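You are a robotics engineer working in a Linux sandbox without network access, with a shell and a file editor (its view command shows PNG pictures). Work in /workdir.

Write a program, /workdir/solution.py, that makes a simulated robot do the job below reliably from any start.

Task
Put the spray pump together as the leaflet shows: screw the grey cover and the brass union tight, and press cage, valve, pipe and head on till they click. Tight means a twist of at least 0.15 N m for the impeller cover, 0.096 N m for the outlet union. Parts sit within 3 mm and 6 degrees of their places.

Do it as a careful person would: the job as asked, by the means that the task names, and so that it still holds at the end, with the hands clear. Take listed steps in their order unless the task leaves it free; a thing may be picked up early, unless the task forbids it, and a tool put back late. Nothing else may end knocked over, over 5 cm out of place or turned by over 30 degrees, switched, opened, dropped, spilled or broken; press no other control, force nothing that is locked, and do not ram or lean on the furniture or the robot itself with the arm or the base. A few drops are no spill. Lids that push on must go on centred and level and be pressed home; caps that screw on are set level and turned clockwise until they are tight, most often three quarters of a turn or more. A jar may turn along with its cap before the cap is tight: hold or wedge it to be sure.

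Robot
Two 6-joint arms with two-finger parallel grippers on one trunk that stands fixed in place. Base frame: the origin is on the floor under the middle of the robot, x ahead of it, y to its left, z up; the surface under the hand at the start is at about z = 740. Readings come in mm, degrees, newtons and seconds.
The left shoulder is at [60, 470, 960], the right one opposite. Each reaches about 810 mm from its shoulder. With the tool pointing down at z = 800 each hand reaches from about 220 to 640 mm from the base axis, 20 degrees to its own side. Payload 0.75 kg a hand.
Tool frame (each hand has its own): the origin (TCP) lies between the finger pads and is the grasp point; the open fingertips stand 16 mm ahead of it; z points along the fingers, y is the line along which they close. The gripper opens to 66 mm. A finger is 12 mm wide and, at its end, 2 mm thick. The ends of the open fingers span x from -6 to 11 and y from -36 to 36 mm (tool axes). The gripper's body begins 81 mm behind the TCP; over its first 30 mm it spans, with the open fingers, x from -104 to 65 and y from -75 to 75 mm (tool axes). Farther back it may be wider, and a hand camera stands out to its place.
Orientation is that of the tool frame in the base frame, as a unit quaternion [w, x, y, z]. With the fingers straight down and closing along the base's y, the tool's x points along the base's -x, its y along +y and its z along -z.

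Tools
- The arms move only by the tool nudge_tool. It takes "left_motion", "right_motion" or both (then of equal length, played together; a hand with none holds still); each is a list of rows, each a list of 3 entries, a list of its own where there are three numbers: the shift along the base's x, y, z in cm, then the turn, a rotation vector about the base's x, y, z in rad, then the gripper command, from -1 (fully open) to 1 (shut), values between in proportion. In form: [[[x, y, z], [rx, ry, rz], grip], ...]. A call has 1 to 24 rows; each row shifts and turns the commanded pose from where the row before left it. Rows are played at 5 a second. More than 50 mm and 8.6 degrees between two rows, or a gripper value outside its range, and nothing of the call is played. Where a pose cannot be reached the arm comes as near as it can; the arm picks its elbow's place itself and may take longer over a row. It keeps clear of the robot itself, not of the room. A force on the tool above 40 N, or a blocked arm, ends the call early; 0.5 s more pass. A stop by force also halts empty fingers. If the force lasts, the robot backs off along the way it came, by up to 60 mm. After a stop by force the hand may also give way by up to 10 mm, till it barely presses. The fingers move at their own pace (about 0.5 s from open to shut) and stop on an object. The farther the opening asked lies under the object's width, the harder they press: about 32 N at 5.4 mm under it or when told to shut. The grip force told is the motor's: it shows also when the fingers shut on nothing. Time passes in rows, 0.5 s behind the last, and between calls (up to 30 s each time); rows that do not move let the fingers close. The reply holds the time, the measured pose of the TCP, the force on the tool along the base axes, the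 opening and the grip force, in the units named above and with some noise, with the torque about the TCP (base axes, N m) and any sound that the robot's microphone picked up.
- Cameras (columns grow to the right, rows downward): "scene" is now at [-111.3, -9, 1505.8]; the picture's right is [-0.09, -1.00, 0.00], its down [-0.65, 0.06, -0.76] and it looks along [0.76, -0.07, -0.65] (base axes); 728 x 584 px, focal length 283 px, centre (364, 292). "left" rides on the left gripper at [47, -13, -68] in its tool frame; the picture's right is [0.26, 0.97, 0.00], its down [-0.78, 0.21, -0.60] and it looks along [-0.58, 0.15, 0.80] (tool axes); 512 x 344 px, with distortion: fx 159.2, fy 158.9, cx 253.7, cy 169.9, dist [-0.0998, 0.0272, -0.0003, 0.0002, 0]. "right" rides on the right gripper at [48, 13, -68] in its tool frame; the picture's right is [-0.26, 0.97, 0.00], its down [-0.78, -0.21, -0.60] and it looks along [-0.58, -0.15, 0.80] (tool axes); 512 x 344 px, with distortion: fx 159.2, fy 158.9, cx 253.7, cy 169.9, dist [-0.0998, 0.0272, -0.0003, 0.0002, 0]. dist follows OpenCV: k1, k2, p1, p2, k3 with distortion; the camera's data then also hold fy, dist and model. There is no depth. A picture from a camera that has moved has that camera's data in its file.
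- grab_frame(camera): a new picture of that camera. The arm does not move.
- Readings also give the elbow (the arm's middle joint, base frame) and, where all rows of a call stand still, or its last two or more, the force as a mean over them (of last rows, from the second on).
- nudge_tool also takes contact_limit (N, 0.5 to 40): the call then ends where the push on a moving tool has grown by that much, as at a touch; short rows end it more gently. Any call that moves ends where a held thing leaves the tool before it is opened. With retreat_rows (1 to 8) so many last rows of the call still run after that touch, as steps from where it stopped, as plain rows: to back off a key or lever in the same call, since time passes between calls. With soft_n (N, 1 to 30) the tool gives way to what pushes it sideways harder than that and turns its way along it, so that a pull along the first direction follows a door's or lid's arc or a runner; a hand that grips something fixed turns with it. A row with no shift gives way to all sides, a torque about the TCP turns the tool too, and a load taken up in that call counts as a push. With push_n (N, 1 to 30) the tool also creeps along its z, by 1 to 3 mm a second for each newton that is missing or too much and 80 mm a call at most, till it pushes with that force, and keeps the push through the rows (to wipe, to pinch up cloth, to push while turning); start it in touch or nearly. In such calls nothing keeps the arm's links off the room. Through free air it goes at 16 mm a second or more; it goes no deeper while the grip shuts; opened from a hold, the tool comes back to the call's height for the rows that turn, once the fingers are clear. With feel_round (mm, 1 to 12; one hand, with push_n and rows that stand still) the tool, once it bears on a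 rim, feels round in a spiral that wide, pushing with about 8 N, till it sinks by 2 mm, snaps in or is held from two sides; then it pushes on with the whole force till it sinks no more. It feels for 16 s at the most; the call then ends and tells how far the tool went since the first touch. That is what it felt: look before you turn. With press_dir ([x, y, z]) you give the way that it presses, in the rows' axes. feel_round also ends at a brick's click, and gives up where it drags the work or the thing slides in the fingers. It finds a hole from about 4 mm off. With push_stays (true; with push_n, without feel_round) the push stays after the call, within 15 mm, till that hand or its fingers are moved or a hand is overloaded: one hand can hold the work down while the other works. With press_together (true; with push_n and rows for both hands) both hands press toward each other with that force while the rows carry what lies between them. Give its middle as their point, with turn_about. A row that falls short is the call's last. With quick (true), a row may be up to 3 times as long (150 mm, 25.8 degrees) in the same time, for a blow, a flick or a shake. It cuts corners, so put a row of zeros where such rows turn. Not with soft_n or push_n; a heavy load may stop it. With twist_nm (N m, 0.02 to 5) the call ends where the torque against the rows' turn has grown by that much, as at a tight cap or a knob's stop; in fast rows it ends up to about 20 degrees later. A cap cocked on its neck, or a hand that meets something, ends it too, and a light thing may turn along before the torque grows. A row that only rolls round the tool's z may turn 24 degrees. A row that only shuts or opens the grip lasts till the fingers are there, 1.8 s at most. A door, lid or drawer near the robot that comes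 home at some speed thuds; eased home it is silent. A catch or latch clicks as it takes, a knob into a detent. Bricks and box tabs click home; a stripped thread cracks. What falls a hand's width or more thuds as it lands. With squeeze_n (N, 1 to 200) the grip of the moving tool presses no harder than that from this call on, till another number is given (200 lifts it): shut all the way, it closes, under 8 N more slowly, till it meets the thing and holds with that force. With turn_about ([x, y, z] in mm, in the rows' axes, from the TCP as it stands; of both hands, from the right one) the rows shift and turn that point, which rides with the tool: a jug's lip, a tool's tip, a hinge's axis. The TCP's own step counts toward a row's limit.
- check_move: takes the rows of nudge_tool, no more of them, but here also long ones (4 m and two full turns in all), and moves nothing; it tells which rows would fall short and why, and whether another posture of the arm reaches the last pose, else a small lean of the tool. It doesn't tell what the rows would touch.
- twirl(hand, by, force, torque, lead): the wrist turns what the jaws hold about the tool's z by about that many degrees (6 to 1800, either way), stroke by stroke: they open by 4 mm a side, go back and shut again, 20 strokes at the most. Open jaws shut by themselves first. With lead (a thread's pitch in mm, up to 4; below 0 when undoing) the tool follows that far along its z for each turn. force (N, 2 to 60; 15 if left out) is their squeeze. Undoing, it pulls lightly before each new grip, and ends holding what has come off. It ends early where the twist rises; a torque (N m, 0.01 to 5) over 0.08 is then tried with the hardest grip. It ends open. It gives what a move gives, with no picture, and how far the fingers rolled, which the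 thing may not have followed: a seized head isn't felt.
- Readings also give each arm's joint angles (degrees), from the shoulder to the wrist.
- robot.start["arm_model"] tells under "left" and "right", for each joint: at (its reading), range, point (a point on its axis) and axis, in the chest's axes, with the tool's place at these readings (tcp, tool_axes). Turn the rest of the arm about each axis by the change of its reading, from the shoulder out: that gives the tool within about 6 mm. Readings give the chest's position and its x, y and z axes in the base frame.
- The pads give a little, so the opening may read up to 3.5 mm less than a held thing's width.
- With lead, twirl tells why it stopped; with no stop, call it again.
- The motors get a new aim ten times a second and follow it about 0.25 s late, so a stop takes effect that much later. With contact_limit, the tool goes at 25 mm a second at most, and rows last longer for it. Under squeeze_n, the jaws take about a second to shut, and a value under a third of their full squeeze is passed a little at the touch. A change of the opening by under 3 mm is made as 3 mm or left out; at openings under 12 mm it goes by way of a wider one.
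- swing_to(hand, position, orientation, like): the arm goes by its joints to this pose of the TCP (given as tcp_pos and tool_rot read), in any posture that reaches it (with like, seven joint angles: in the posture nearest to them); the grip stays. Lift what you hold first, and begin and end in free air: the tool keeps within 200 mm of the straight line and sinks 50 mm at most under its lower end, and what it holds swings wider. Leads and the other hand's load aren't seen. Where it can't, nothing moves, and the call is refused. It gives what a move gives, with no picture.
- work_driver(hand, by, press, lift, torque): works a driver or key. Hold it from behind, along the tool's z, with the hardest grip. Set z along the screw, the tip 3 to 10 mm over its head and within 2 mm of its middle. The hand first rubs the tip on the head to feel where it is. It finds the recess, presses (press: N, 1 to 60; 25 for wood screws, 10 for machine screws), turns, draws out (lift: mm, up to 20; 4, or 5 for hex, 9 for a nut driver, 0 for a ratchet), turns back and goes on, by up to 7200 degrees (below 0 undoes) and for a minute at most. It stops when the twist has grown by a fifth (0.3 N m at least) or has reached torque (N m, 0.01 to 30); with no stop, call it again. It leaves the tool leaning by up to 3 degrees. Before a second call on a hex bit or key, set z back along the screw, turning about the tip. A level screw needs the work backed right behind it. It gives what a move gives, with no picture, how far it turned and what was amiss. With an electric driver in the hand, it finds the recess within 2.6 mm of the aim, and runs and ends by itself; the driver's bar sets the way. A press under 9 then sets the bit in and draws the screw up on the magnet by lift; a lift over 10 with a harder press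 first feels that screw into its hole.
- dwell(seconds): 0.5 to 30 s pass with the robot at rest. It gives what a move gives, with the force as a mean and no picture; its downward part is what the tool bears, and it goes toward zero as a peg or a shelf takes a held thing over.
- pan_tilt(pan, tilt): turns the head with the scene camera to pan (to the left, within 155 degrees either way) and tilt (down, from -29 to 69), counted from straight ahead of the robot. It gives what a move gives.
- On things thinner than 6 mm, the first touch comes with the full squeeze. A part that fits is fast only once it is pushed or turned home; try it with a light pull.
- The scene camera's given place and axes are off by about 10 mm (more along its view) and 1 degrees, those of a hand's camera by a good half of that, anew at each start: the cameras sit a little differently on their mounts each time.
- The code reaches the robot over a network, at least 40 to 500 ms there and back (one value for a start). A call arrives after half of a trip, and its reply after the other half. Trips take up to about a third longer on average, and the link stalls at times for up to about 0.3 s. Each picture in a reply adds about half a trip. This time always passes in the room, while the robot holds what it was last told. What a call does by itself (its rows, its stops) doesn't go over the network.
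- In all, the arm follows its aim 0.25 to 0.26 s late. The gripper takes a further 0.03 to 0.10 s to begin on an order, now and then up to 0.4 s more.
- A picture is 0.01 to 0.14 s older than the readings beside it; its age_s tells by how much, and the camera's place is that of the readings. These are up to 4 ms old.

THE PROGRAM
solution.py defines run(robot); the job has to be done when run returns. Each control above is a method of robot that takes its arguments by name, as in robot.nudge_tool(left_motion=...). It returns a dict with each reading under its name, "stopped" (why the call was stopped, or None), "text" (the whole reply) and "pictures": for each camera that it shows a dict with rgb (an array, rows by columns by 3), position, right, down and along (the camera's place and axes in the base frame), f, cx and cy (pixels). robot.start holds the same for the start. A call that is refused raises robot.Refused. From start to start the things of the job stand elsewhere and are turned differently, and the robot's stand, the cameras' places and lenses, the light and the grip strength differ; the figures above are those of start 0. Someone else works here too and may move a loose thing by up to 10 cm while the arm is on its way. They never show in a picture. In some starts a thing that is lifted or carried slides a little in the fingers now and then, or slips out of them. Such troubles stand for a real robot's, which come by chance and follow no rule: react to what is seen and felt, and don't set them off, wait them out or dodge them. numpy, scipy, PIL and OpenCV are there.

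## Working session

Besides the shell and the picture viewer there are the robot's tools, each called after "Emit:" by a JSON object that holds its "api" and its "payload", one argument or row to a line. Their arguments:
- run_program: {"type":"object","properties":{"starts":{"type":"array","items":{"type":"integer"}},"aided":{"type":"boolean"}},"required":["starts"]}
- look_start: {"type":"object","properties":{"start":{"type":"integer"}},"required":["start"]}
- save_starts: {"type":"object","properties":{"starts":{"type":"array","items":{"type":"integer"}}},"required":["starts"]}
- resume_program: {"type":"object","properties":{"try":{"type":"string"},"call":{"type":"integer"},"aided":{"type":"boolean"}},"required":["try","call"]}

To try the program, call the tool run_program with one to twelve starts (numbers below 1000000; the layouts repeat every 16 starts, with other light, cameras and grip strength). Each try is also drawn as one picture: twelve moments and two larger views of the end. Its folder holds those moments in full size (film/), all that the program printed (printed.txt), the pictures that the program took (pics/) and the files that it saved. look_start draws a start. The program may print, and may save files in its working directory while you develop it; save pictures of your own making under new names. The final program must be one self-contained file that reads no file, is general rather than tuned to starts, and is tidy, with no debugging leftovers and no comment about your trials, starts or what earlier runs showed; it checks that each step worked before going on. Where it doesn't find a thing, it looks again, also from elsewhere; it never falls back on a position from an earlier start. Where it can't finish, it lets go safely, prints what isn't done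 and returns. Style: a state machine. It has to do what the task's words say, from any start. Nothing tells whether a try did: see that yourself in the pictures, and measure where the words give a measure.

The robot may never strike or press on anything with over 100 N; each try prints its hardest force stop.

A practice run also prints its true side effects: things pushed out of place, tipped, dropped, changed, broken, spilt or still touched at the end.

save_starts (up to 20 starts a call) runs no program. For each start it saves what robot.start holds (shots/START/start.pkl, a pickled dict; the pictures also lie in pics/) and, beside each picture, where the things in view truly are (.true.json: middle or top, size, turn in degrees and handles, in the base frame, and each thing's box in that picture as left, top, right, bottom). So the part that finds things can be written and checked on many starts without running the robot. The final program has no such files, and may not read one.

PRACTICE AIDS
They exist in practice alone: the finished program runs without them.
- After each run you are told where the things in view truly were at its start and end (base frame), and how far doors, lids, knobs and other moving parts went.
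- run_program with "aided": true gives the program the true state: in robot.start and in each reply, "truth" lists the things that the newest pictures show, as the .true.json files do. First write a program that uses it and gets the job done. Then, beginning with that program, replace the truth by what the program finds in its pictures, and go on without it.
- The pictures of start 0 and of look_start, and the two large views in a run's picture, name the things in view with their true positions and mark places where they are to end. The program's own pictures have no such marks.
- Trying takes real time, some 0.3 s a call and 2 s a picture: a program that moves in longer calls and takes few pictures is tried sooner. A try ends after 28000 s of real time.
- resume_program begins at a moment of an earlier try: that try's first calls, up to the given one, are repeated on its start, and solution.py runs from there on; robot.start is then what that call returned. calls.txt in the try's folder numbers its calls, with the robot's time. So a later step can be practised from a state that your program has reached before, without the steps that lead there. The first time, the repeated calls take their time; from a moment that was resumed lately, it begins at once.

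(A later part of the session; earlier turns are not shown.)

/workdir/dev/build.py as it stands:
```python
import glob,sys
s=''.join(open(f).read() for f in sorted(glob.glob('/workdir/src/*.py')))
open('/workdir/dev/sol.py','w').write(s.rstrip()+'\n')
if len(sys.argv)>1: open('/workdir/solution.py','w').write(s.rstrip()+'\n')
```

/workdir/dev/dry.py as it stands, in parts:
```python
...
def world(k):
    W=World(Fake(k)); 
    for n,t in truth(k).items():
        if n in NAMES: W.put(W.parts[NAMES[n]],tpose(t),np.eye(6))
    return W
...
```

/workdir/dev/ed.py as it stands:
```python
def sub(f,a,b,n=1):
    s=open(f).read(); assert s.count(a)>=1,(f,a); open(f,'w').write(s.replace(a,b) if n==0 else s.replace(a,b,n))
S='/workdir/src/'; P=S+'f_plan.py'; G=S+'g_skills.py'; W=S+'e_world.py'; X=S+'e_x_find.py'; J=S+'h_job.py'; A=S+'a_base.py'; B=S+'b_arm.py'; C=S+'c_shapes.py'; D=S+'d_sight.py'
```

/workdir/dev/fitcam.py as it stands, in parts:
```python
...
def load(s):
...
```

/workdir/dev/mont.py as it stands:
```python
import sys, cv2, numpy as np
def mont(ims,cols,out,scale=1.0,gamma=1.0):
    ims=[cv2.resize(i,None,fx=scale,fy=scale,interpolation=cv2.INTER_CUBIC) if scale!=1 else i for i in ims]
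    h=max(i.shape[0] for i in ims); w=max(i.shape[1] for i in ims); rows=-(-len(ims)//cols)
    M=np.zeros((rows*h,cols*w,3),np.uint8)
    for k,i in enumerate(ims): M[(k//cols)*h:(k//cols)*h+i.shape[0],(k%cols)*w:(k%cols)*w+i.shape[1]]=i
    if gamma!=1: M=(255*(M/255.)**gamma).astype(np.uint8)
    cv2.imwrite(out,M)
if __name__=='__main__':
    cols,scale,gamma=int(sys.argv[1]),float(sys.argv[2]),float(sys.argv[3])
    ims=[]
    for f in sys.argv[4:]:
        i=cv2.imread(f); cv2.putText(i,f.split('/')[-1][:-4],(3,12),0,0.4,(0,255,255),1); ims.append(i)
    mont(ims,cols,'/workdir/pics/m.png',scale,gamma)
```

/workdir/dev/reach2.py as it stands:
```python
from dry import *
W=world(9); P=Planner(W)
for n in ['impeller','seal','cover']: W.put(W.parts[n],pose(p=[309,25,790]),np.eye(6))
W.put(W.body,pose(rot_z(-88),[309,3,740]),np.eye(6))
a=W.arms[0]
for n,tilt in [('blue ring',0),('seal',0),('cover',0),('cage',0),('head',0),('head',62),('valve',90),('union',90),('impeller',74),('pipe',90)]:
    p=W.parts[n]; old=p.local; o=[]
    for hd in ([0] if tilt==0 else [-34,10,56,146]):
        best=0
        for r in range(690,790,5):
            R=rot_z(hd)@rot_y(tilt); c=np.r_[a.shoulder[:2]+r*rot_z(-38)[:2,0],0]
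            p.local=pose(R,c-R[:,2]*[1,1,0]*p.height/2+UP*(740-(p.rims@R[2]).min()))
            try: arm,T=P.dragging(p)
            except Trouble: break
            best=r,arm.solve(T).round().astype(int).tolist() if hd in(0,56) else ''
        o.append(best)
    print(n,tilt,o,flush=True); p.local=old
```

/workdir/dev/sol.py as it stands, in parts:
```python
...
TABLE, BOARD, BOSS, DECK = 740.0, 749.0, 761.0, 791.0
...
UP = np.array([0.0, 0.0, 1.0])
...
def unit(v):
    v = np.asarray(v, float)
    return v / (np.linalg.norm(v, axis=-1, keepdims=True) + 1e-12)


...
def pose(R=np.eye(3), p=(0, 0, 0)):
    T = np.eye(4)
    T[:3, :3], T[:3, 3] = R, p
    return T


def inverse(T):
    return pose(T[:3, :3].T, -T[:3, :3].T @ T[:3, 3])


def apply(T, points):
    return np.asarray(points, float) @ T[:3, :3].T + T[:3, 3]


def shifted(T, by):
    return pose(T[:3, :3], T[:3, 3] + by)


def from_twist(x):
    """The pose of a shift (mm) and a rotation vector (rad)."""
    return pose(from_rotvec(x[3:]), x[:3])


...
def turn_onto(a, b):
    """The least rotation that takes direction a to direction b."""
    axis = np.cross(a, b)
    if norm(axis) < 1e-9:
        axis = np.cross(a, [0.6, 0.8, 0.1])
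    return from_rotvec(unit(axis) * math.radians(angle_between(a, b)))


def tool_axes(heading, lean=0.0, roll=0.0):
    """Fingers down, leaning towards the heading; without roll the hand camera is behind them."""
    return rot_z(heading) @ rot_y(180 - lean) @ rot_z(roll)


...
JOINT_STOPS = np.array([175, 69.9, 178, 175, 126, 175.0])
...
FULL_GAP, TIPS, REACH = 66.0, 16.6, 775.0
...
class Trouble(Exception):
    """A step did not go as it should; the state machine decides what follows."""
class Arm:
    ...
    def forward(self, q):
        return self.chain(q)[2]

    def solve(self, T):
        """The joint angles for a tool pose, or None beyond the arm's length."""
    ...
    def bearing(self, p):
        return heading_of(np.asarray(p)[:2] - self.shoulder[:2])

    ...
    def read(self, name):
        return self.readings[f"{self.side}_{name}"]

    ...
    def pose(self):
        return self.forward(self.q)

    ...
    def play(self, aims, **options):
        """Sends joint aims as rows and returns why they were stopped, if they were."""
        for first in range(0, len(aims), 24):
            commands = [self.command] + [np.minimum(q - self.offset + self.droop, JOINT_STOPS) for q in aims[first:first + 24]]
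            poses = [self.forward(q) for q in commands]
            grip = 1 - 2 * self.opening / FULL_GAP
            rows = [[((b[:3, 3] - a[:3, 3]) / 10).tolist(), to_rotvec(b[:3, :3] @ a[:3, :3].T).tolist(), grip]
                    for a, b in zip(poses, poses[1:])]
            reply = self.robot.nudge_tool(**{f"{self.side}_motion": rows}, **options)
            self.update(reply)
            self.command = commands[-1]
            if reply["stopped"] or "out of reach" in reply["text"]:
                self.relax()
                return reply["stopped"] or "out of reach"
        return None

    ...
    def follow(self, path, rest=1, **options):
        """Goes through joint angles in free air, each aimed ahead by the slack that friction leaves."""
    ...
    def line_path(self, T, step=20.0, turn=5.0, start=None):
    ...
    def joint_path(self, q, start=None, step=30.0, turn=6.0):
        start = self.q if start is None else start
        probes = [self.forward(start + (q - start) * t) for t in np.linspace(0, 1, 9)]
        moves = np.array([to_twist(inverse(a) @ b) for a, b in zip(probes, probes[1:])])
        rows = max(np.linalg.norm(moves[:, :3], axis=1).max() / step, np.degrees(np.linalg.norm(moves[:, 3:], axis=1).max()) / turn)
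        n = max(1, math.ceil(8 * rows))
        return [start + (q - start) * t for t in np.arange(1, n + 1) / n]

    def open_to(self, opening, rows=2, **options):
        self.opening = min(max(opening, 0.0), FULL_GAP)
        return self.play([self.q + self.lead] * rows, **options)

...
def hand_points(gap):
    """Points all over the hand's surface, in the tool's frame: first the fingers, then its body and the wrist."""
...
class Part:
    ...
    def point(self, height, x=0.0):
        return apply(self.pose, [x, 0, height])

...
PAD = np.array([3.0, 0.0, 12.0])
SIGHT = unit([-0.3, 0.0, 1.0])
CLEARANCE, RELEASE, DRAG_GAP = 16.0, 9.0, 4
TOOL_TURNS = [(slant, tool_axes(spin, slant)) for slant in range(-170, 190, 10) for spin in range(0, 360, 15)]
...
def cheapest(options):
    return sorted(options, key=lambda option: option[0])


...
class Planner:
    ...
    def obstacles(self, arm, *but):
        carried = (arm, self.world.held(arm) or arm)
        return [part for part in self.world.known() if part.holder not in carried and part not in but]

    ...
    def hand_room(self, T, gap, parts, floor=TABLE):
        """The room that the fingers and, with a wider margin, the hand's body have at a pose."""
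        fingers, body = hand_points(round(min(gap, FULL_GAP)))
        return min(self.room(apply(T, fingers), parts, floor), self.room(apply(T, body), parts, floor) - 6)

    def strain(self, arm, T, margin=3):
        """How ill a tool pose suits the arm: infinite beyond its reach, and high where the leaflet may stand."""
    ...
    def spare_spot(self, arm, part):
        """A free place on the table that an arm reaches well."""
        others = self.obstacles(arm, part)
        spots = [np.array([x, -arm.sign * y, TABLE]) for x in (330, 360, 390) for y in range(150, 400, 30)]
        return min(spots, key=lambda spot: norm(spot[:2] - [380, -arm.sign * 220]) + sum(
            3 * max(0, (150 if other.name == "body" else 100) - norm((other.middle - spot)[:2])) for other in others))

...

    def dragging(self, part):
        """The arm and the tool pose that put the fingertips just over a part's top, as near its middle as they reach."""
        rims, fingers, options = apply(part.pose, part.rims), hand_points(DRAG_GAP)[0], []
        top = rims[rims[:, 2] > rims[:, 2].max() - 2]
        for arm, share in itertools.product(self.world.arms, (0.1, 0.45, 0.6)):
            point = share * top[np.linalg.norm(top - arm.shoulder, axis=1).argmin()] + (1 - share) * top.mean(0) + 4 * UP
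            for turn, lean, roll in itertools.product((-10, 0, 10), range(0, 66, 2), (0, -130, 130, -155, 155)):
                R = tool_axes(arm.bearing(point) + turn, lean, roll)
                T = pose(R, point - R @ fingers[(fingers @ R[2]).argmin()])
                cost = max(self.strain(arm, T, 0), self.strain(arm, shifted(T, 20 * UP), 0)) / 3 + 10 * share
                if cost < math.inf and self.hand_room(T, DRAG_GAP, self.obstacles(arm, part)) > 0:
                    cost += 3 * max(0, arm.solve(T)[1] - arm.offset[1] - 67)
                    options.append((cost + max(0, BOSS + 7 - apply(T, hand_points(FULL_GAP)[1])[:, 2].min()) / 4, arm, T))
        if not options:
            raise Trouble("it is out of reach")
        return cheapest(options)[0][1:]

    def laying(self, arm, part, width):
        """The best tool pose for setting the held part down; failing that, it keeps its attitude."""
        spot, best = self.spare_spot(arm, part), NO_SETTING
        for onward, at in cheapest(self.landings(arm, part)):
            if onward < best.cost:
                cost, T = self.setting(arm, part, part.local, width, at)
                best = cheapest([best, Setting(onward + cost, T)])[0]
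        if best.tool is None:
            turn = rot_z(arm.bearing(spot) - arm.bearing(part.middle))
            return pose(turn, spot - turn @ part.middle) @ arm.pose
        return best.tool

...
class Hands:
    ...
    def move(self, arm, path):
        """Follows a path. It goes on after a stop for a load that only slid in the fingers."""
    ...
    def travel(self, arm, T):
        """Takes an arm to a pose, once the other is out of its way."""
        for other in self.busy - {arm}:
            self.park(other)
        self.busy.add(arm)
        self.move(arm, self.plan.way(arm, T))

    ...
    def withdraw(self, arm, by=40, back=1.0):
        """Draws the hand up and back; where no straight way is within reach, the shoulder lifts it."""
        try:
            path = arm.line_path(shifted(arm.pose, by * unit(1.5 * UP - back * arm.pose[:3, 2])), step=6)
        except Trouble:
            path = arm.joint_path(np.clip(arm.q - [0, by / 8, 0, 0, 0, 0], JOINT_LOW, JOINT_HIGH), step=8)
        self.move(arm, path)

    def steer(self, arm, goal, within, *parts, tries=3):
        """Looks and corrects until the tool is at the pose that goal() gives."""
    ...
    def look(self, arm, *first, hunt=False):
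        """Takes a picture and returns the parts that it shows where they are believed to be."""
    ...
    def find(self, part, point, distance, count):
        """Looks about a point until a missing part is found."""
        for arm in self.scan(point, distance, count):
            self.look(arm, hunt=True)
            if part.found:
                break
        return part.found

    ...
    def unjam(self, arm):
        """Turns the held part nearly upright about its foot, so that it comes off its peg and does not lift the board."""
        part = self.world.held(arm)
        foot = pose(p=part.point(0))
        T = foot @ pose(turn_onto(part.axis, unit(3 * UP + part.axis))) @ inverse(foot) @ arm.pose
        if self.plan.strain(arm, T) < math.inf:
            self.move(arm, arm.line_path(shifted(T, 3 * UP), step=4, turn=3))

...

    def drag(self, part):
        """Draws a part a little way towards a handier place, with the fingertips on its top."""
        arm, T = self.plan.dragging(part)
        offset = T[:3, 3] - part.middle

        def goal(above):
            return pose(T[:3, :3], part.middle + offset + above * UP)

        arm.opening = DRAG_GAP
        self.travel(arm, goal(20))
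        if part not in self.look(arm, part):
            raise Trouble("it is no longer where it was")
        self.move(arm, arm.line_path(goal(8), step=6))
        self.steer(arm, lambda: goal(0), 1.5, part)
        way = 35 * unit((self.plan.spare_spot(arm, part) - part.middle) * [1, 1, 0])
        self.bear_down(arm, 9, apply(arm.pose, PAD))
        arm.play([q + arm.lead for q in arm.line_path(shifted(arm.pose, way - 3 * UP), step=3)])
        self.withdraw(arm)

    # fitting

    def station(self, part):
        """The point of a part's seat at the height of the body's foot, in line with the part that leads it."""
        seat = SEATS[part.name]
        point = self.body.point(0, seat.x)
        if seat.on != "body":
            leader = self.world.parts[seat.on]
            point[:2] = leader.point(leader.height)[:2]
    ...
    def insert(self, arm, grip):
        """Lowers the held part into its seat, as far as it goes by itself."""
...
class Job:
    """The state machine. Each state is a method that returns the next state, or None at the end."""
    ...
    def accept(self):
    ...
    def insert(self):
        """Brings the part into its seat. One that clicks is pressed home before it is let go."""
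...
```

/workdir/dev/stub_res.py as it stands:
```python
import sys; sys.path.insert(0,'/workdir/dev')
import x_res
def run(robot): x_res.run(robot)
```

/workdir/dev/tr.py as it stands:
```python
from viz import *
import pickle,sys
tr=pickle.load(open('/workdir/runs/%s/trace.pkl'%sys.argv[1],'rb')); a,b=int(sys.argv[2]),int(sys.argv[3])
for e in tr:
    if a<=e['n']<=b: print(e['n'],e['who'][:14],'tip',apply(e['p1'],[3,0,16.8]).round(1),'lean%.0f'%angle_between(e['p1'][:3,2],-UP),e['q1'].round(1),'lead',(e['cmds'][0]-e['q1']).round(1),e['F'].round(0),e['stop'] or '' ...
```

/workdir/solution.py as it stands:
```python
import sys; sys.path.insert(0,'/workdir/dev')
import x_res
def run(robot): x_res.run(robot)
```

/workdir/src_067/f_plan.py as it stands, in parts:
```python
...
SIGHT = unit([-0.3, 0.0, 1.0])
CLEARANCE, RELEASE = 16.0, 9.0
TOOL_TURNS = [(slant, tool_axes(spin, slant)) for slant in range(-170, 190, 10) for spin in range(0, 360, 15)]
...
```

```bash
cd /workdir/dev && python3 - <<'E'
from ed import *
sub(B,'''        for first in range(0, len(aims), 24):
            commands = [self.command] + [np.minimum(q - self.offset + self.droop, JOINT_STOPS) for q in aims[first:first + 24]]
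            poses = [self.forward(q) for q in commands]
            grip = 1 - 2 * self.opening / FULL_GAP
''','''        commands, grip = [self.command], 1 - 2 * self.opening / FULL_GAP
        for aim in aims:
            goal = np.minimum(aim - self.offset + self.droop, JOINT_STOPS)
            only_rolls = np.abs(goal - commands[-1])[:5].max() < 1e-6
            commands += self.joint_path(goal, commands[-1], step=48, turn=23 if only_rolls else 8.3)
        for first in range(0, len(commands) - 1, 24):
            batch = commands[first:first + 25]
            poses = [self.forward(q) for q in batch]
''')
sub(B,"            self.command = commands[-1]\n","            self.command = batch[-1]\n")
sub(A,'''def from_twist(x):''','''def swung(T, R, point):
    """A pose after a turn about a point."""
    return pose(R, point - R @ point) @ T


def from_twist(x):''')
sub(G,'''        foot = pose(p=part.point(0))
        T = foot @ pose(turn_onto(part.axis, unit(3 * UP + part.axis))) @ inverse(foot) @ arm.pose
''','''        T = swung(arm.pose, turn_onto(part.axis, unit(3 * UP + part.axis)), part.point(0))
''')
sub(G,'''        arm.play([q + arm.lead for q in arm.line_path(shifted(arm.pose, way - 3 * UP), step=3)])
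''','''        end = swung(arm.pose, turn_onto(arm.pose[:3, 2], arm.pose[:3, 2] - 0.2 * UP), apply(arm.pose, TIPS * UP))
        arm.play([q + arm.lead for q in arm.line_path(shifted(end, way), step=3)])
''')
E
python3 build.py
```

```text
(no output)
```

Emit:
{"api": "resume_program", "payload": {
  "try": "071_start145",
  "call": 341,
  "aided": true
}}

```text
start 145: the program ran to its end; ended at 767 s after 103 calls; force stops 0; side effects: none; picture: runs/075_start145/film.png
truly, at the start (base frame, mm): pump body middle [547.0, -74.0, 771.0], turned -175.0 degrees; impeller middle [515.0, 83.0, 774.0], turned 177.0 degrees; seal ring middle [523.0, 199.0, 763.0], turned -94.0 degrees; coarse filter ring middle [650.0, 70.0, 753.0], turned 165.0 degrees; fine filter ring middle [634.0, 195.0, 755.0], turned 24.0 degrees; impeller cover middle [540.0, 310.0, 769.0], turned 59.0 degrees; filter cage middle [625.0, 272.0, 765.0], turned -77.0 degrees; outlet union middle [535.0, -162.0, 753.0], turned 172.0 degrees; check valve middle [510.0, -345.0, 751.0], turned -75.0 degrees; riser pipe middle [597.0, -211.0, 783.0], turned -90.0 degrees; spray head middle [562.0, -307.0, 764.0], turned -83.0 degrees; filter board middle [565.0, 196.0, 752.0], turned -94.0 degrees; riser board middle [559.0, -249.0, 750.0], turned -90.0 degrees
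truly, at the end (base frame, mm): pump body middle [309.0, -3.0, 771.0], turned -83.0 degrees; coarse filter ring middle [658.0, 9.0, 747.0], turned 163.0 degrees; fine filter ring middle [630.0, 198.0, 755.0], turned 23.0 degrees; impeller cover middle [306.0, 18.0, 815.0], turned 23.0 degrees; filter cage middle [622.0, 275.0, 765.0], turned -79.0 degrees; outlet union middle [535.0, -162.0, 753.0], turned 172.0 degrees; check valve middle [510.0, -345.0, 751.0], turned -75.0 degrees; riser pipe middle [597.0, -211.0, 783.0], turned -90.0 degrees; spray head middle [562.0, -307.0, 764.0], turned -83.0 degrees; riser board middle [559.0, -249.0, 750.0], turned -90.0 degrees; filter board middle [560.0, 200.0, 752.0], turned -94.0 degrees
blue ring: there is no way to take it
Not done: blue ring
```

```bash
cd /workdir/dev && grep -v "CHECK_BASE\|LOCATE\|adopt\|FETCH" ../runs/075_start145/log.txt | cut -c1-150 | head -40; python3 tr.py 075_start145 350 358
```

```text
[339] ASSESS blue ring est[657.   7. 748.]/2/156 true[657.  10. 747.]/0/73
[339] DEAD_END blue ring t=588 cpu=2
[339] TROUBLE dead_end there is no way to take it
[339] RECOVER blue ring est[657.   7. 748.]/2/156 true[657.  10. 747.]/0/73
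[346] ASSESS blue ring est[659.   5. 747.]/1/163 true[657.  10. 747.]/0/73
[346] DEAD_END blue ring t=602 cpu=4
[356]     press 9 [ 1.9 -1.2  9.9] [640.7  23.  767.3]
[362] ASSESS blue ring est[660.   5. 747.]/0/139 true[657.   9. 747.]/0/73
[362] DEAD_END blue ring t=627 cpu=7
[370]     press 9 [1.1 0.4 8.4] [639.1  24.9 767.7]
[378] ASSESS blue ring est[647.  18. 759.]/9/-70 true[658.   9. 747.]/0/73
[378] DEAD_END blue ring t=653 cpu=9
[380]   jump blue ring 18.0/10 est[657.   7. 748.]/1/174 true[658.   9. 747.]/0/73 blue 0.90/78/4.1
[397]     press 9 [ 3.  -1.9  0.4] [645.   26.7 785.5]
[398]     press 9 [ 2.6 -1.8 -0.8] [640.3  30.8 775.6]
[399]     press 9 [0.5 0.  0.7] [632.2  36.2 762.1]
[407] ASSESS blue ring est[647.  18. 759.]/10/-76 true[658.   9. 747.]/0/73
[407] DEAD_END blue ring t=715 cpu=12
[409]   jump blue ring 18.5/11 est[657.   7. 749.]/1/174 true[658.   9. 747.]/0/73 blue 0.88/80/4.4
[426]     press 9 [-2.1  3.   0.8] [645.4  30.4 780.9]
[427]     press 9 [0.5 0.5 1.9] [639.3  37.9 767.1]
[428]     press 9 [ 0.7 -1.3  2.9] [635.6  42.7 759. ]
[430] FINISH blue ring t=762 cpu=13
351 inch<steer tip [652.9  13.9 768.4] lean57 [-37.6  67.3  48.9  -1.2   7.4   2. ] lead [-0.4 -0.4 -0.6  1.1 -0.2 -1.6] [-1.  2.  1.] 
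352 inch<steer tip [649.8  14.3 759.6] lean56 [-37.7  68.   48.9  -1.4   7.7   1. ] lead [-0.3 -0.7 -0.6  1.4 -0.1 -1.2] [-5.  3.  3.] 
353 inch<steer tip [652.   16.1 759.9] lean56 [-37.6  68.1  48.7   3.2   7.7  -2.6] lead [-0.4 -0.8 -0.4 -0.9 -0.6  0.7] [-4.  5.  4.] 
354 inch<steer tip [651.6  14.5 759.8] lean56 [-37.7  68.2  48.5   1.    7.5  -1. ] lead [-0.3 -1.  -0.2 -0.6 -0.5  0.5] [-5.  4.  3.] 
356 press<f tip [650.4  15.6 755.3] lean55 [-37.7  68.5  48.2   1.6   8.4  -1.3] lead [-0.2 -0.1  1.6 -1.2  0.6  0.8] [ 2. -1. 10.] 
357 drag<dead_end tip [617.9  40.5 744.9] lean46 [-37.7  61.9  58.7   0.6  13.8  -0.3] lead [-0.3 -0.4  0.6 -0.2  1.1 -0.1] [ 8. -5.  4.] 
358 follow<move tip [605.7  47.5 777.1] lean46 [-37.7  55.2  65.4  -0.9  14.4   1. ] lead [-0.3 -2.5  0.1  1.2 -0.4 -1.4] [ 6. -5. -3.] 
```

```bash
cd /workdir/dev && python3 - <<'E'
from ed import *
s=open(P).read(); a=s.index("    def dragging("); b=s.index("    def laying(")
s=s[:a]+'''    def dragging(self, part):
        """The arm and the tool pose that put the open fingertips beside a part, as near to its middle as they reach."""
        rims, others, options = apply(part.pose, part.rims), self.obstacles(arm=None) , []
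        for arm, share in itertools.product(self.world.arms, (0.15, 0.3, 0.45, 0.6, 0.75)):
            inward = unit((arm.shoulder - part.middle) * [1, 1, 0])
            point = part.middle + share * ((rims - part.middle) @ inward).max() * inward + 2 * UP
            for turn, lean, roll in itertools.product((-10, 0, 10), range(0, 66, 2), (0, -160, 160)):
                R = tool_axes(arm.bearing(point) + turn, lean, roll)
                T = pose(R, point - R @ [PAD[0], 0, TIPS])
                cost = max(self.strain(arm, T, 0), self.strain(arm, shifted(T, 25 * UP), 0)) / 3 + 20 * share
                if cost < math.inf and self.hand_room(T, FULL_GAP, self.obstacles(arm)) > 0:
                    cost += 3 * max(0, arm.solve(T)[1] - arm.offset[1] - 68.5)
                    options.append((cost + 2 * max(0, BOARD + 4 - apply(T, hand_points(FULL_GAP)[1])[:, 2].min()), arm, T))
        if not options:
            raise Trouble("it is out of reach")
        return cheapest(options)[0][1:]

'''.replace("rims, others, options = apply(part.pose, part.rims), self.obstacles(arm=None) , []","rims, options = apply(part.pose, part.rims), []")+s[b:]
s=s.replace("CLEARANCE, RELEASE, DRAG_GAP = 16.0, 9.0, 4","CLEARANCE, RELEASE = 16.0, 9.0")
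open(P,'w').write(s)
s=open(G).read(); a=s.index("    def drag("); b=s.index("    # fitting")
s=s[:a]+'''    def drag(self, part):
        """Pinches the near side of a part that is too far to be taken, and draws it a little way towards a handier place."""
        for _ in range(2):
            arm, T = self.plan.dragging(part)
            offset, arm.opening = T[:3, 3] - part.middle, FULL_GAP
            self.travel(arm, shifted(T, 25 * UP))
            if part not in self.look(arm, part):
                raise Trouble("it is no longer where it was")

        def goal(above=0.0):
            return pose(T[:3, :3], part.middle + offset + above * UP)

        self.move(arm, arm.line_path(goal(8), step=6))
        self.steer(arm, goal, 1.5, part)
        way = 35 * unit((self.plan.spare_spot(arm, part) - part.middle) * [1, 1, 0]) + 6 * UP
        end = swung(arm.pose, turn_onto(arm.pose[:3, 2], arm.pose[:3, 2] - 0.15 * UP), apply(arm.pose, TIPS * UP))
        path = arm.line_path(shifted(end, way), step=3)
        arm.open_to(0, rows=8, squeeze_n=4)
        arm.follow(path)
        arm.open_to(FULL_GAP, rows=3, squeeze_n=200)
        self.withdraw(arm)

'''+s[b:]
open(G,'w').write(s)
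E
python3 build.py; python3 reach2.py
```

```text
blue ring 0 [(760, [-38, 70, 44, 0, 14, 0])]
seal 0 [0]
cover 0 [(785, [36, 68, 47, 0, 8, 0])]
cage 0 [(785, [36, 70, 44, 0, 12, 0])]
head 0 [(780, [37, 70, 44, 0, 10, 0])]
head 62 [(770, ''), (770, ''), (770, [38, 70, 45, 0, 9, 0]), (785, '')]
valve 90 [(765, ''), (775, ''), (775, [37, 70, 44, 0, 12, 0]), (765, '')]
union 90 [(765, ''), (770, ''), (770, [38, 70, 45, 0, 9, 0]), (765, '')]
impeller 74 [(770, ''), (785, ''), (785, [36, 70, 44, 0, 12, 0]), (770, '')]
pipe 90 [(775, ''), (785, ''), (785, [36, 70, 43, 0, 17, 0]), (770, '')]
```

Emit:
{"api": "resume_program", "payload": {
  "try": "071_start145",
  "call": 341,
  "aided": true
}}

```text
start 145: the program ran to its end; ended at 665 s after 48 calls; force stops 0; side effects: none; picture: runs/076_start145/film.png
truly, at the start (base frame, mm): pump body middle [547.0, -74.0, 771.0], turned -175.0 degrees; impeller middle [515.0, 83.0, 774.0], turned 177.0 degrees; seal ring middle [523.0, 199.0, 763.0], turned -94.0 degrees; coarse filter ring middle [650.0, 70.0, 753.0], turned 165.0 degrees; fine filter ring middle [634.0, 195.0, 755.0], turned 24.0 degrees; impeller cover middle [540.0, 310.0, 769.0], turned 59.0 degrees; filter cage middle [625.0, 272.0, 765.0], turned -77.0 degrees; outlet union middle [535.0, -162.0, 753.0], turned 172.0 degrees; check valve middle [510.0, -345.0, 751.0], turned -75.0 degrees; riser pipe middle [597.0, -211.0, 783.0], turned -90.0 degrees; spray head middle [562.0, -307.0, 764.0], turned -83.0 degrees; filter board middle [565.0, 196.0, 752.0], turned -94.0 degrees; riser board middle [559.0, -249.0, 750.0], turned -90.0 degrees
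truly, at the end (base frame, mm): pump body middle [309.0, -3.0, 771.0], turned -83.0 degrees; coarse filter ring middle [664.0, 4.0, 747.0], turned 160.0 degrees; fine filter ring middle [636.0, 203.0, 755.0], turned 26.0 degrees; impeller cover middle [306.0, 18.0, 815.0], turned 23.0 degrees; filter cage middle [624.0, 280.0, 765.0], turned -76.0 degrees; outlet union middle [535.0, -162.0, 753.0], turned 172.0 degrees; check valve middle [510.0, -345.0, 751.0], turned -75.0 degrees; riser pipe middle [597.0, -211.0, 783.0], turned -90.0 degrees; spray head middle [562.0, -307.0, 764.0], turned -83.0 degrees; riser board middle [559.0, -249.0, 750.0], turned -90.0 degrees; filter board middle [567.0, 201.0, 752.0], turned -91.0 degrees
blue ring: there is no way to take it
blue ring: it is out of reach
blue ring: it is out of reach
Not done: blue ring
```

```bash
cd /workdir/dev && grep -v "CHECK_BASE\|LOCATE\|adopt\|FETCH" ../runs/076_start145/log.txt | cut -c1-150 | head -40; python3 tr.py 076_start145 350 362
```

```text
[339] ASSESS blue ring est[657.   7. 748.]/2/160 true[657.  10. 747.]/0/73
[339] DEAD_END blue ring t=589 cpu=2
[339] TROUBLE dead_end there is no way to take it
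[339] RECOVER blue ring est[657.   7. 748.]/2/160 true[657.  10. 747.]/0/73
[346] ASSESS blue ring est[659.   5. 747.]/1/170 true[657.  10. 747.]/0/73
[346] DEAD_END blue ring t=603 cpu=4
[363] ASSESS blue ring est[667.  -1. 747.]/0/70 true[664.   4. 747.]/0/70
[363] DEAD_END blue ring t=634 cpu=7
[363] TROUBLE dead_end it is out of reach
[363] RECOVER blue ring est[667.  -1. 747.]/0/70 true[664.   4. 747.]/0/70
[370] ASSESS blue ring est[659.  16. 760.]/8/-73 true[664.   4. 747.]/0/70
[370] DEAD_END blue ring t=648 cpu=9
[372] TROUBLE dead_end it is out of reach
[372] RECOVER blue ring est[664.   1. 748.]/0/142 true[664.   4. 747.]/0/70
[375] FINISH blue ring t=659 cpu=10
351 follow<move tip [645.3  14.9 758.3] lean50 [-38.   68.6  43.9   2.2  18.1  -2.2] lead [-0.2 -0.4 -1.1 -1.2 -0.5  0.8] [-5.  5.  2.] 
353 inch<steer tip [647.9  13.6 752.9] lean51 [-38.1  69.8  43.5   3.   16.   -3. ] lead [-0.2 -0.6 -0.7 -0.7  0.1  0.4] [-1.  1.  2.] 
354 inch<steer tip [645.5  15.9 747.1] lean50 [-38.1  69.9  43.6   3.4  17.   -3.4] lead [-0.1 -0.8 -0.8 -0.9  0.3  0.7] [-2.  3.  2.] 
356 open_to<drag tip [644.8  15.3 746. ] lean50 [-38.1  70.1  43.2   3.1  17.5  -3.6] lead [-0.1 -1.  -0.4 -0.7 -0.2  0.9] [-5.  3.  2.] 
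357 follow<drag tip [614.1  38.5 745.2] lean43 [-38.1  62.2  56.4   2.2  18.6  -2.6] lead [-0.1 -2.1 -0.5  0.2 -0.1 -0.4] [ 6. -4. -3.] 
358 open_to<drag tip [612.7  36.7 745.4] lean43 [-38.3  62.1  56.5   2.9  18.5  -3.1] lead [ 0.1 -2.1 -0.6 -0.5  0.   0.1] [-1.  1.  0.] 
359 follow<move tip [603.5  43.  781.1] lean43 [-38.4  55.5  62.4   2.3  19.5  -3. ] lead [ 0.1 -2.6  0.1  0.1 -0.5  0. ] [ 6. -4. -3.] 
360 follow<move tip [624.   41.1 817.5] lean46 [-37.3  54.6  58.3  -1.   22.1  71. ] lead [ 0.4 -0.9 -0.6  0.2 -0.4  0.1] [-5.  4.  2.] 
362 follow<move tip [615.   58.3 792.9] lean45 [-36.4  53.8  64.2  -2.   18.1   3. ] lead [ 0.2 -2.  -1.   0.5  0.3 -0.9] [ 6. -4. -2.] 
```

```bash
cd /workdir/dev && python3 - <<'E'
from ed import *
sub(P,"(0.15, 0.3, 0.45, 0.6, 0.75)","(0.1, 0.3, 0.5)")
sub(P,"+ 2 * UP\n            for turn, lean","+ 3 * UP\n            for turn, lean")
E
python3 build.py; tail -2 ../runs/069_start137/calls.txt; cat > x_fresh.py <<'E'
"fresh Job at a late moment of an unaided try: parts in DONE are taken as fitted, the steps end with LAST"
import harness
from viz import *
import sol
def run(robot,done,last):
    def survey(J):
        J.hands.find(J.body,np.array([309,0,770.]),230,3)
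        J.body.done=True
        for n in done:
            J.part=J.world.parts[n]; J.accept()
        J.steps=J.steps[:1+[p.name for p in J.steps].index(last)]
        return survey0(J)
    survey0=Job.survey; Job.survey=survey; sol.MOST_ROUNDS=10
    harness.run(robot)
E
cat > ../solution.py <<'E'
import sys; sys.path.insert(0,'/workdir/dev')
import x_fresh
def run(robot): x_fresh.run(robot,['impeller','seal','cover'],'blue ring')
E
```

```text
536 1004.2 s nudge_tool
537 1007.8 s nudge_tool
```

Emit:
{"api": "resume_program", "payload": {
  "try": "069_start137",
  "call": 537,
  "aided": true
}}

```text
start 137: the program crashed; ended at 1008 s after 0 calls; force stops 0; side effects: none; picture: runs/077_start137/film.png
truly, at the start (base frame, mm): pump body middle [525.0, -53.0, 771.0], turned 122.0 degrees; impeller middle [503.0, 116.0, 774.0], turned -96.0 degrees; seal ring middle [511.0, 196.0, 763.0], turned -96.0 degrees; coarse filter ring middle [637.0, 111.0, 754.0], turned -110.0 degrees; fine filter ring middle [576.0, 187.0, 755.0], turned 38.0 degrees; impeller cover middle [479.0, 281.0, 769.0], turned -169.0 degrees; filter cage middle [636.0, 315.0, 761.0], turned -110.0 degrees; outlet union middle [502.0, -252.0, 762.0], turned -136.0 degrees; check valve middle [615.0, -303.0, 760.0], turned -3.0 degrees; riser pipe middle [606.0, -234.0, 783.0], turned -106.0 degrees; spray head middle [562.0, -302.0, 764.0], turned 112.0 degrees; riser board middle [559.0, -260.0, 750.0], turned -106.0 degrees; folded yellow t-shirt middle [570.0, 777.0, 750.0], turned -91.0 degrees
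truly, at the end (base frame, mm): pump body middle [309.0, 3.0, 771.0], turned -88.0 degrees; impeller middle [308.0, 25.0, 781.0], turned -118.0 degrees; seal ring middle [309.0, 25.0, 794.0], turned -144.0 degrees; coarse filter ring middle [671.0, 59.0, 747.0], turned -87.0 degrees; fine filter ring middle [576.0, 186.0, 755.0], turned 38.0 degrees; impeller cover middle [308.0, 25.0, 815.0], turned 136.0 degrees; filter cage middle [637.0, 315.0, 761.0], turned -109.0 degrees; outlet union middle [502.0, -252.0, 762.0], turned -136.0 degrees; check valve middle [615.0, -303.0, 760.0], turned -3.0 degrees; riser pipe middle [606.0, -234.0, 783.0], turned -106.0 degrees; spray head middle [562.0, -302.0, 764.0], turned 112.0 degrees; riser board middle [559.0, -260.0, 750.0], turned -106.0 degrees; filter board middle [553.0, 190.0, 752.0], turned -96.0 degrees
Traceback (most recent call last):
  File "solution.py", line 3, in run
    def run(robot): x_fresh.run(robot,['impeller','seal','cover'],'blue ring')
                    ~~~~~~~~~~~^^^^^^^^^^^^^^^^^^^^^^^^^^^^^^^^^^^^^^^^^^^^^^^
  File "/workdir/dev/x_fresh.py", line 14, in run
    harness.run(robot)
    ~~~~~~~~~~~^^^^^^^
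  File "/workdir/dev/harness.py", line 24, in run
    else: J=Job(rb)
            ~~~^^^^
  File "/workdir/dev/sol.py", line 1934, in __init__
    self.robot, self.hands = robot, Hands(robot)
                                    ~~~~~^^^^^^^
  File "/workdir/dev/sol.py", line 1457, in __init__
    self.world = World(robot)
                 ~~~~~^^^^^^^
  File "/workdir/dev/sol.py", line 801, in __init__
    self.arms = [Arm(robot, side, readings) for side in ("left", "right")]
                 ~~~^^^^^^^^^^^^^^^^^^^^^^^
  File "/workdir/dev/sol.py", line 137, in __init__
    self.told_mount = pose(axes, apply(inverse(self.pose), robot.start["pictures"][side]["position"]))
                                                           ~~~~~~~~~~~~~~~~~~~~~~~^^^^^^
KeyError: 'left'
```

```bash
cd /workdir/dev && grep -v "CHECK_BASE\|LOCATE\|adopt" ../runs/077_start137/log.txt | cut -c1-170 | head -50
```

```text
(no output)
```

```bash
cd /workdir/dev && python3 - <<'E'
from ed import *
sub('/workdir/dev/x_fresh.py',"    harness.run(robot)","""    import pickle
    robot.start['pictures']={s:robot.grab_frame(camera=s)['pictures'][s] for s in('left','right')}
    old=pickle.load(open('/workdir/shots/0/start.pkl','rb'))
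    for k in ('arm_model','chest position'): robot.start.setdefault(k,old[k])
    harness.run(robot)""")
E
```

```text
(no output)
```

Emit:
{"api": "resume_program", "payload": {
  "try": "069_start137",
  "call": 537,
  "aided": true
}}

```text
start 137: the program ran to its end; ended at 1329 s after 208 calls; force stops 0; side effects: none; picture: runs/078_start137/film.png
truly, at the start (base frame, mm): pump body middle [525.0, -53.0, 771.0], turned 122.0 degrees; impeller middle [503.0, 116.0, 774.0], turned -96.0 degrees; seal ring middle [511.0, 196.0, 763.0], turned -96.0 degrees; coarse filter ring middle [637.0, 111.0, 754.0], turned -110.0 degrees; fine filter ring middle [576.0, 187.0, 755.0], turned 38.0 degrees; impeller cover middle [479.0, 281.0, 769.0], turned -169.0 degrees; filter cage middle [636.0, 315.0, 761.0], turned -110.0 degrees; outlet union middle [502.0, -252.0, 762.0], turned -136.0 degrees; check valve middle [615.0, -303.0, 760.0], turned -3.0 degrees; riser pipe middle [606.0, -234.0, 783.0], turned -106.0 degrees; spray head middle [562.0, -302.0, 764.0], turned 112.0 degrees; riser board middle [559.0, -260.0, 750.0], turned -106.0 degrees; folded yellow t-shirt middle [570.0, 777.0, 750.0], turned -91.0 degrees
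truly, at the end (base frame, mm): pump body middle [311.0, 7.0, 771.0], turned -83.0 degrees; seal ring middle [309.0, 29.0, 794.0], turned -139.0 degrees; coarse filter ring middle [309.0, 29.0, 815.0], turned 68.0 degrees; fine filter ring middle [568.0, 189.0, 755.0], turned 35.0 degrees; impeller cover middle [309.0, 29.0, 815.0], turned 141.0 degrees; filter cage middle [636.0, 315.0, 761.0], turned -112.0 degrees; outlet union middle [502.0, -252.0, 762.0], turned -136.0 degrees; check valve middle [615.0, -303.0, 760.0], turned -3.0 degrees; riser pipe middle [606.0, -234.0, 783.0], turned -106.0 degrees; spray head middle [562.0, -302.0, 764.0], turned 112.0 degrees; riser board middle [559.0, -260.0, 750.0], turned -106.0 degrees; filter board middle [545.0, 194.0, 752.0], turned -99.0 degrees
blue ring: there is no way to take it
The pump is put together.
```

```bash
cd /workdir/dev && grep -v "CHECK_BASE\|LOCATE\|adopt" ../runs/078_start137/log.txt | cut -c1-170 | head -50
```

```text
[0] PREPARE body t=1008 cpu=0
[12] SURVEY body t=1018 cpu=0
[16] ACCEPT impeller t=1034 cpu=11
[16] ACCEPT seal t=1034 cpu=11
[16] ACCEPT cover t=1034 cpu=11
[40] ASSESS blue ring est[676.  61. 748.]/1/40 true[671.  59. 747.]/0/-177
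[40] FETCH blue ring t=1094 cpu=19
[40] DEAD_END blue ring t=1094 cpu=19
[40] TROUBLE dead_end there is no way to take it
[40] RECOVER blue ring est[676.  61. 748.]/1/40 true[671.  59. 747.]/0/-177
[48] ASSESS blue ring est[675.  61. 749.]/2/33 true[671.  59. 747.]/0/-177
[48] FETCH blue ring t=1112 cpu=21
[48] DEAD_END blue ring t=1112 cpu=21
[66] ASSESS blue ring est[644.  77. 750.]/1/6 true[641.  75. 747.]/0/-178
[66] FETCH blue ring t=1146 cpu=23
[66]   hold left slant 40 cost 23 direct 8.5
[87]     ! nudge_tool stopped in row 2 (left hand): the held thing left the tool; the commanded pose is now the measured one stopped in row 2 (left hand): the held thing 
[89]   took gap 38.2 F 6.6 pad[-0.6  0.4  7.9] axis[-38.   0. -43.] blue 0.52/54/1.0
[91]   held gap 38.2 F -3.3 est[637.  79. 761.]/2/154 true[634.  78. 759.]/4/-177 pad[-0.1  0.3  8. ] axis[-35.   0. -45.] blue 0.46/54/2.0
[91] INSERT blue ring t=1179 cpu=26
[93]   held gap 38.2 F 1.4 est[ -2.4  -4.4 130.6]/2 true[ -4.2  -5.7 130. ]/2 pad[-0.5  0.   7.6] axis[-33.  -0. -47.] blue 0.60/54/1.4 body 0.79/98/1.0 cove 0.67/94/0.9
[117]   held gap 38.2 F 1.9 est[ 3.6  2.6 90.6]/16 true[-1.2 -1.7 93. ]/9 pad[-4.7  1.5  8.8] axis[-20.   5. -53.] blue 0.52/58/1.3 body 0.82/110/0.6 cove 0.64/64/0.7
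[134]   jump blue ring 0.9/7 est[ 0.7 -0.5 92. ]/7 true[-3.2 -3.7 95. ]/4 blue 0.66/55/1.2
[134]   held gap 38.2 F -1.0 est[ 0.8 -0.3 91.8]/7 true[-3.2 -3.7 95. ]/4 pad[-4.3  1.6  8.7] axis[-13.   3. -55.] blue 0.66/55/1.2 body 0.71/148/0.7 cove 0.51/56/0.2
[138]   touch F [-1.   0.3  5. ] short by [ 0.3  0.3 12.8]
[144] ASSESS blue ring est[-2.4 -1.4 87. ]/22 true[-1.2 -1.7 87. ]/24
[144] FETCH blue ring t=1244 cpu=30
[144]   hold left slant 0 cost 2 direct 8.5
[163]     ! nudge_tool stopped in row 3 (left hand): the held thing left the tool; the commanded pose is now the measured one stopped in row 3 (left hand): the held thing
[165]   took gap 39.6 F 4.8 pad[0.2 0.  5.3] axis[  6.  -2. -57.] blue 0.76/55/0.7
[167]   held gap 39.6 F -2.9 est[ -3.1   3.3 111.6]/17 true[ -2.7  -0.6 110. ]/22 pad[0.2 0.1 5. ] axis[  5.  -2. -57.] blue 0.65/67/0.6
[167] INSERT blue ring t=1274 cpu=32
[169]   jump body 3.6/0 est[312.   8. 772.]/0/-84 true[310.   7. 771.]/0/-84 body 0.67/131/1.6
[169]   held gap 39.6 F -1.0 est[  8.3 -10.3 123.5]/1 true[  9.3 -11.6 122. ]/5 pad[0.4 0.1 5.5] axis[  6.  -1. -57.] blue 0.54/67/0.8 body 0.67/131/1.6 cove 0.76/64/0.4
[188]   held gap 39.6 F -2.0 est[-0.2  1.  89.9]/1 true[-0.7  0.4 91. ]/1 pad[-0.2 -0.   7.4] axis[  1.  -2. -57.] blue 0.85/56/0.2 body 0.68/128/0.9 cove 0.65/46/0.7
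[204] ASSESS blue ring est[-0.1  0.5 69.1]/3 true[ 0.6  0.5 68. ]/0
[204] ACCEPT blue ring t=1322 cpu=36
[204] FINISH body t=1322 cpu=36
```

```bash
cd /workdir && sed -n '/def drag(/,/# fitting/p' src/g_skills.py && sed -n '/def dragging(/,/def laying/p' src/f_plan.py && sed -n '/def play(/,/def relax/p' src/b_arm.py; cat dev/build.py; cat solution.py
```

```text
    def drag(self, part):
        """Pinches the near side of a part that is too far to be taken, and draws it a little way towards a handier place."""
        for _ in range(2):
            arm, T = self.plan.dragging(part)
            offset, arm.opening = T[:3, 3] - part.middle, FULL_GAP
            self.travel(arm, shifted(T, 25 * UP))
            if part not in self.look(arm, part):
                raise Trouble("it is no longer where it was")

        def goal(above=0.0):
            return pose(T[:3, :3], part.middle + offset + above * UP)

        self.move(arm, arm.line_path(goal(8), step=6))
        self.steer(arm, goal, 1.5, part)
        way = 35 * unit((self.plan.spare_spot(arm, part) - part.middle) * [1, 1, 0]) + 6 * UP
        end = swung(arm.pose, turn_onto(arm.pose[:3, 2], arm.pose[:3, 2] - 0.15 * UP), apply(arm.pose, TIPS * UP))
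        path = arm.line_path(shifted(end, way), step=3)
        arm.open_to(0, rows=8, squeeze_n=4)
        arm.follow(path)
        arm.open_to(FULL_GAP, rows=3, squeeze_n=200)
        self.withdraw(arm)

    # fitting
    def dragging(self, part):
        """The arm and the tool pose that put the open fingertips beside a part, as near to its middle as they reach."""
        rims, options = apply(part.pose, part.rims), []
        for arm, share in itertools.product(self.world.arms, (0.1, 0.3, 0.5)):
            inward = unit((arm.shoulder - part.middle) * [1, 1, 0])
            point = part.middle + share * ((rims - part.middle) @ inward).max() * inward + 3 * UP
            for turn, lean, roll in itertools.product((-10, 0, 10), range(0, 66, 2), (0, -160, 160)):
                R = tool_axes(arm.bearing(point) + turn, lean, roll)
                T = pose(R, point - R @ [PAD[0], 0, TIPS])
                cost = max(self.strain(arm, T, 0), self.strain(arm, shifted(T, 25 * UP), 0)) / 3 + 20 * share
                if cost < math.inf and self.hand_room(T, FULL_GAP, self.obstacles(arm)) > 0:
                    cost += 3 * max(0, arm.solve(T)[1] - arm.offset[1] - 68.5)
                    options.append((cost + 2 * max(0, BOARD + 4 - apply(T, hand_points(FULL_GAP)[1])[:, 2].min()), arm, T))
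        if not options:
            raise Trouble("it is out of reach")
        return cheapest(options)[0][1:]

    def laying(self, arm, part, width):
    def play(self, aims, **options):
        """Sends joint aims as rows and returns why they were stopped, if they were."""
        commands, grip = [self.command], 1 - 2 * self.opening / FULL_GAP
        for aim in aims:
            goal = np.minimum(aim - self.offset + self.droop, JOINT_STOPS)
            only_rolls = np.abs(goal - commands[-1])[:5].max() < 1e-6
            commands += self.joint_path(goal, commands[-1], step=48, turn=23 if only_rolls else 8.3)
        for first in range(0, len(commands) - 1, 24):
            batch = commands[first:first + 25]
            poses = [self.forward(q) for q in batch]
            rows = [[((b[:3, 3] - a[:3, 3]) / 10).tolist(), to_rotvec(b[:3, :3] @ a[:3, :3].T).tolist(), grip]
                    for a, b in zip(poses, poses[1:])]
            reply = self.robot.nudge_tool(**{f"{self.side}_motion": rows}, **options)
            self.update(reply)
            self.command = batch[-1]
            if reply["stopped"] or "out of reach" in reply["text"]:
                self.relax()
                return reply["stopped"] or "out of reach"
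        return None

    def relax(self):
import glob,sys
s=''.join(open(f).read() for f in sorted(glob.glob('/workdir/src/*.py')))
open('/workdir/dev/sol.py','w').write(s.rstrip()+'\n')
if len(sys.argv)>1: open('/workdir/solution.py','w').write(s.rstrip()+'\n')
import sys; sys.path.insert(0,'/workdir/dev')
import x_fresh
def run(robot): x_fresh.run(robot,['impeller','seal','cover'],'blue ring')
```

```bash
cd /workdir/dev && python3 - <<'E'
from ed import *
sub(G,'''        arm.open_to(0, rows=8, squeeze_n=4)
        arm.follow(path)
        arm.open_to(FULL_GAP, rows=3, squeeze_n=200)
''','''        try:
            arm.open_to(0, rows=8, squeeze_n=4)
            arm.follow(path)
        finally:
            arm.open_to(FULL_GAP, rows=3, squeeze_n=200)
''')
E
python3 build.py; cp stub_res.py ../solution.py; printf '071_start133 1080 head\n071_start140 861 head\n' > res.txt
```

```text
(no output)
```

Emit:
{"api": "resume_program", "payload": {
  "try": "071_start133",
  "call": 1080,
  "aided": true
}}

```text
start 133: the program ran to its end; ended at 3811 s after 640 calls; force stops 0; side effects: none; picture: runs/079_start133/film.png
truly, at the start (base frame, mm): pump body middle [601.0, -80.0, 771.0], turned -21.0 degrees; impeller middle [546.0, 102.0, 774.0], turned -60.0 degrees; seal ring middle [517.0, 186.0, 763.0], turned -90.0 degrees; coarse filter ring middle [592.0, 169.0, 756.0], turned -82.0 degrees; fine filter ring middle [475.0, 100.0, 755.0], turned -81.0 degrees; impeller cover middle [517.0, 269.0, 769.0], turned -90.0 degrees; filter cage middle [614.0, 287.0, 765.0], turned 110.0 degrees; outlet union middle [642.0, -219.0, 753.0], turned -144.0 degrees; check valve middle [564.0, -266.0, 760.0], turned -54.0 degrees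; riser pipe middle [592.0, -220.0, 783.0], turned -87.0 degrees; spray head middle [572.0, -318.0, 764.0], turned -84.0 degrees; filter board middle [559.0, 186.0, 752.0], turned -90.0 degrees; riser board middle [556.0, -260.0, 750.0], turned -87.0 degrees
truly, at the end (base frame, mm): pump body middle [314.0, 1.0, 771.0], turned -84.0 degrees; impeller cover middle [312.0, 23.0, 815.0], turned -126.0 degrees; filter cage middle [312.0, 23.0, 824.0], turned 62.0 degrees; outlet union middle [318.0, -42.0, 804.0], turned 8.0 degrees; check valve middle [318.0, -40.0, 830.0], turned 67.0 degrees; riser pipe middle [318.0, -37.0, 872.0], turned -120.0 degrees; riser board middle [554.0, -273.0, 750.0], turned -86.0 degrees; filter board middle [560.0, 184.0, 752.0], turned -90.0 degrees
head: it is not to be seen at its seat
head: it is not to be seen at its seat
head: there is no way to take it
head: it is out of reach
head: it is out of reach
head: there is no way to take it
Not done: head
```

Emit:
{"api": "resume_program", "payload": {
  "try": "071_start140",
  "call": 866,
  "aided": true
}}

```text
start 140: the program ran to its end; ended at 1898 s after 338 calls; force stops 1, the hardest at 40 N; side effects: none; picture: runs/080_start140/film.png
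truly, at the start (base frame, mm): pump body middle [509.0, -56.0, 771.0], turned 177.0 degrees; impeller middle [557.0, 130.0, 774.0], turned -93.0 degrees; seal ring middle [517.0, 186.0, 763.0], turned -90.0 degrees; coarse filter ring middle [625.0, 163.0, 756.0], turned -164.0 degrees; fine filter ring middle [653.0, 267.0, 752.0], turned -89.0 degrees; impeller cover middle [466.0, 280.0, 767.0], turned -116.0 degrees; filter cage middle [573.0, 277.0, 765.0], turned 178.0 degrees; outlet union middle [420.0, -415.0, 753.0], turned -130.0 degrees; check valve middle [552.0, -189.0, 760.0], turned -120.0 degrees; riser pipe middle [597.0, -211.0, 783.0], turned -90.0 degrees; spray head middle [538.0, -314.0, 764.0], turned -139.0 degrees; folded yellow t-shirt middle [570.0, 777.0, 750.0], turned -91.0 degrees
truly, at the end (base frame, mm): pump body middle [310.0, -16.0, 771.0], turned -95.0 degrees; seal ring middle [313.0, 6.0, 794.0], turned -158.0 degrees; impeller cover middle [312.0, 6.0, 815.0], turned 164.0 degrees; filter cage middle [312.0, 6.0, 824.0], turned 139.0 degrees; outlet union middle [306.0, -58.0, 804.0], turned 146.0 degrees; check valve middle [306.0, -58.0, 829.0], turned -71.0 degrees; riser pipe middle [306.0, -58.0, 871.0], turned 59.0 degrees; spray head middle [307.0, -59.0, 909.0], turned -125.0 degrees; riser board middle [628.0, -299.0, 750.0], turned -116.0 degrees; filter board middle [556.0, 186.0, 752.0], turned -89.0 degrees
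pipe: it does not go in
The pump is put together.
```

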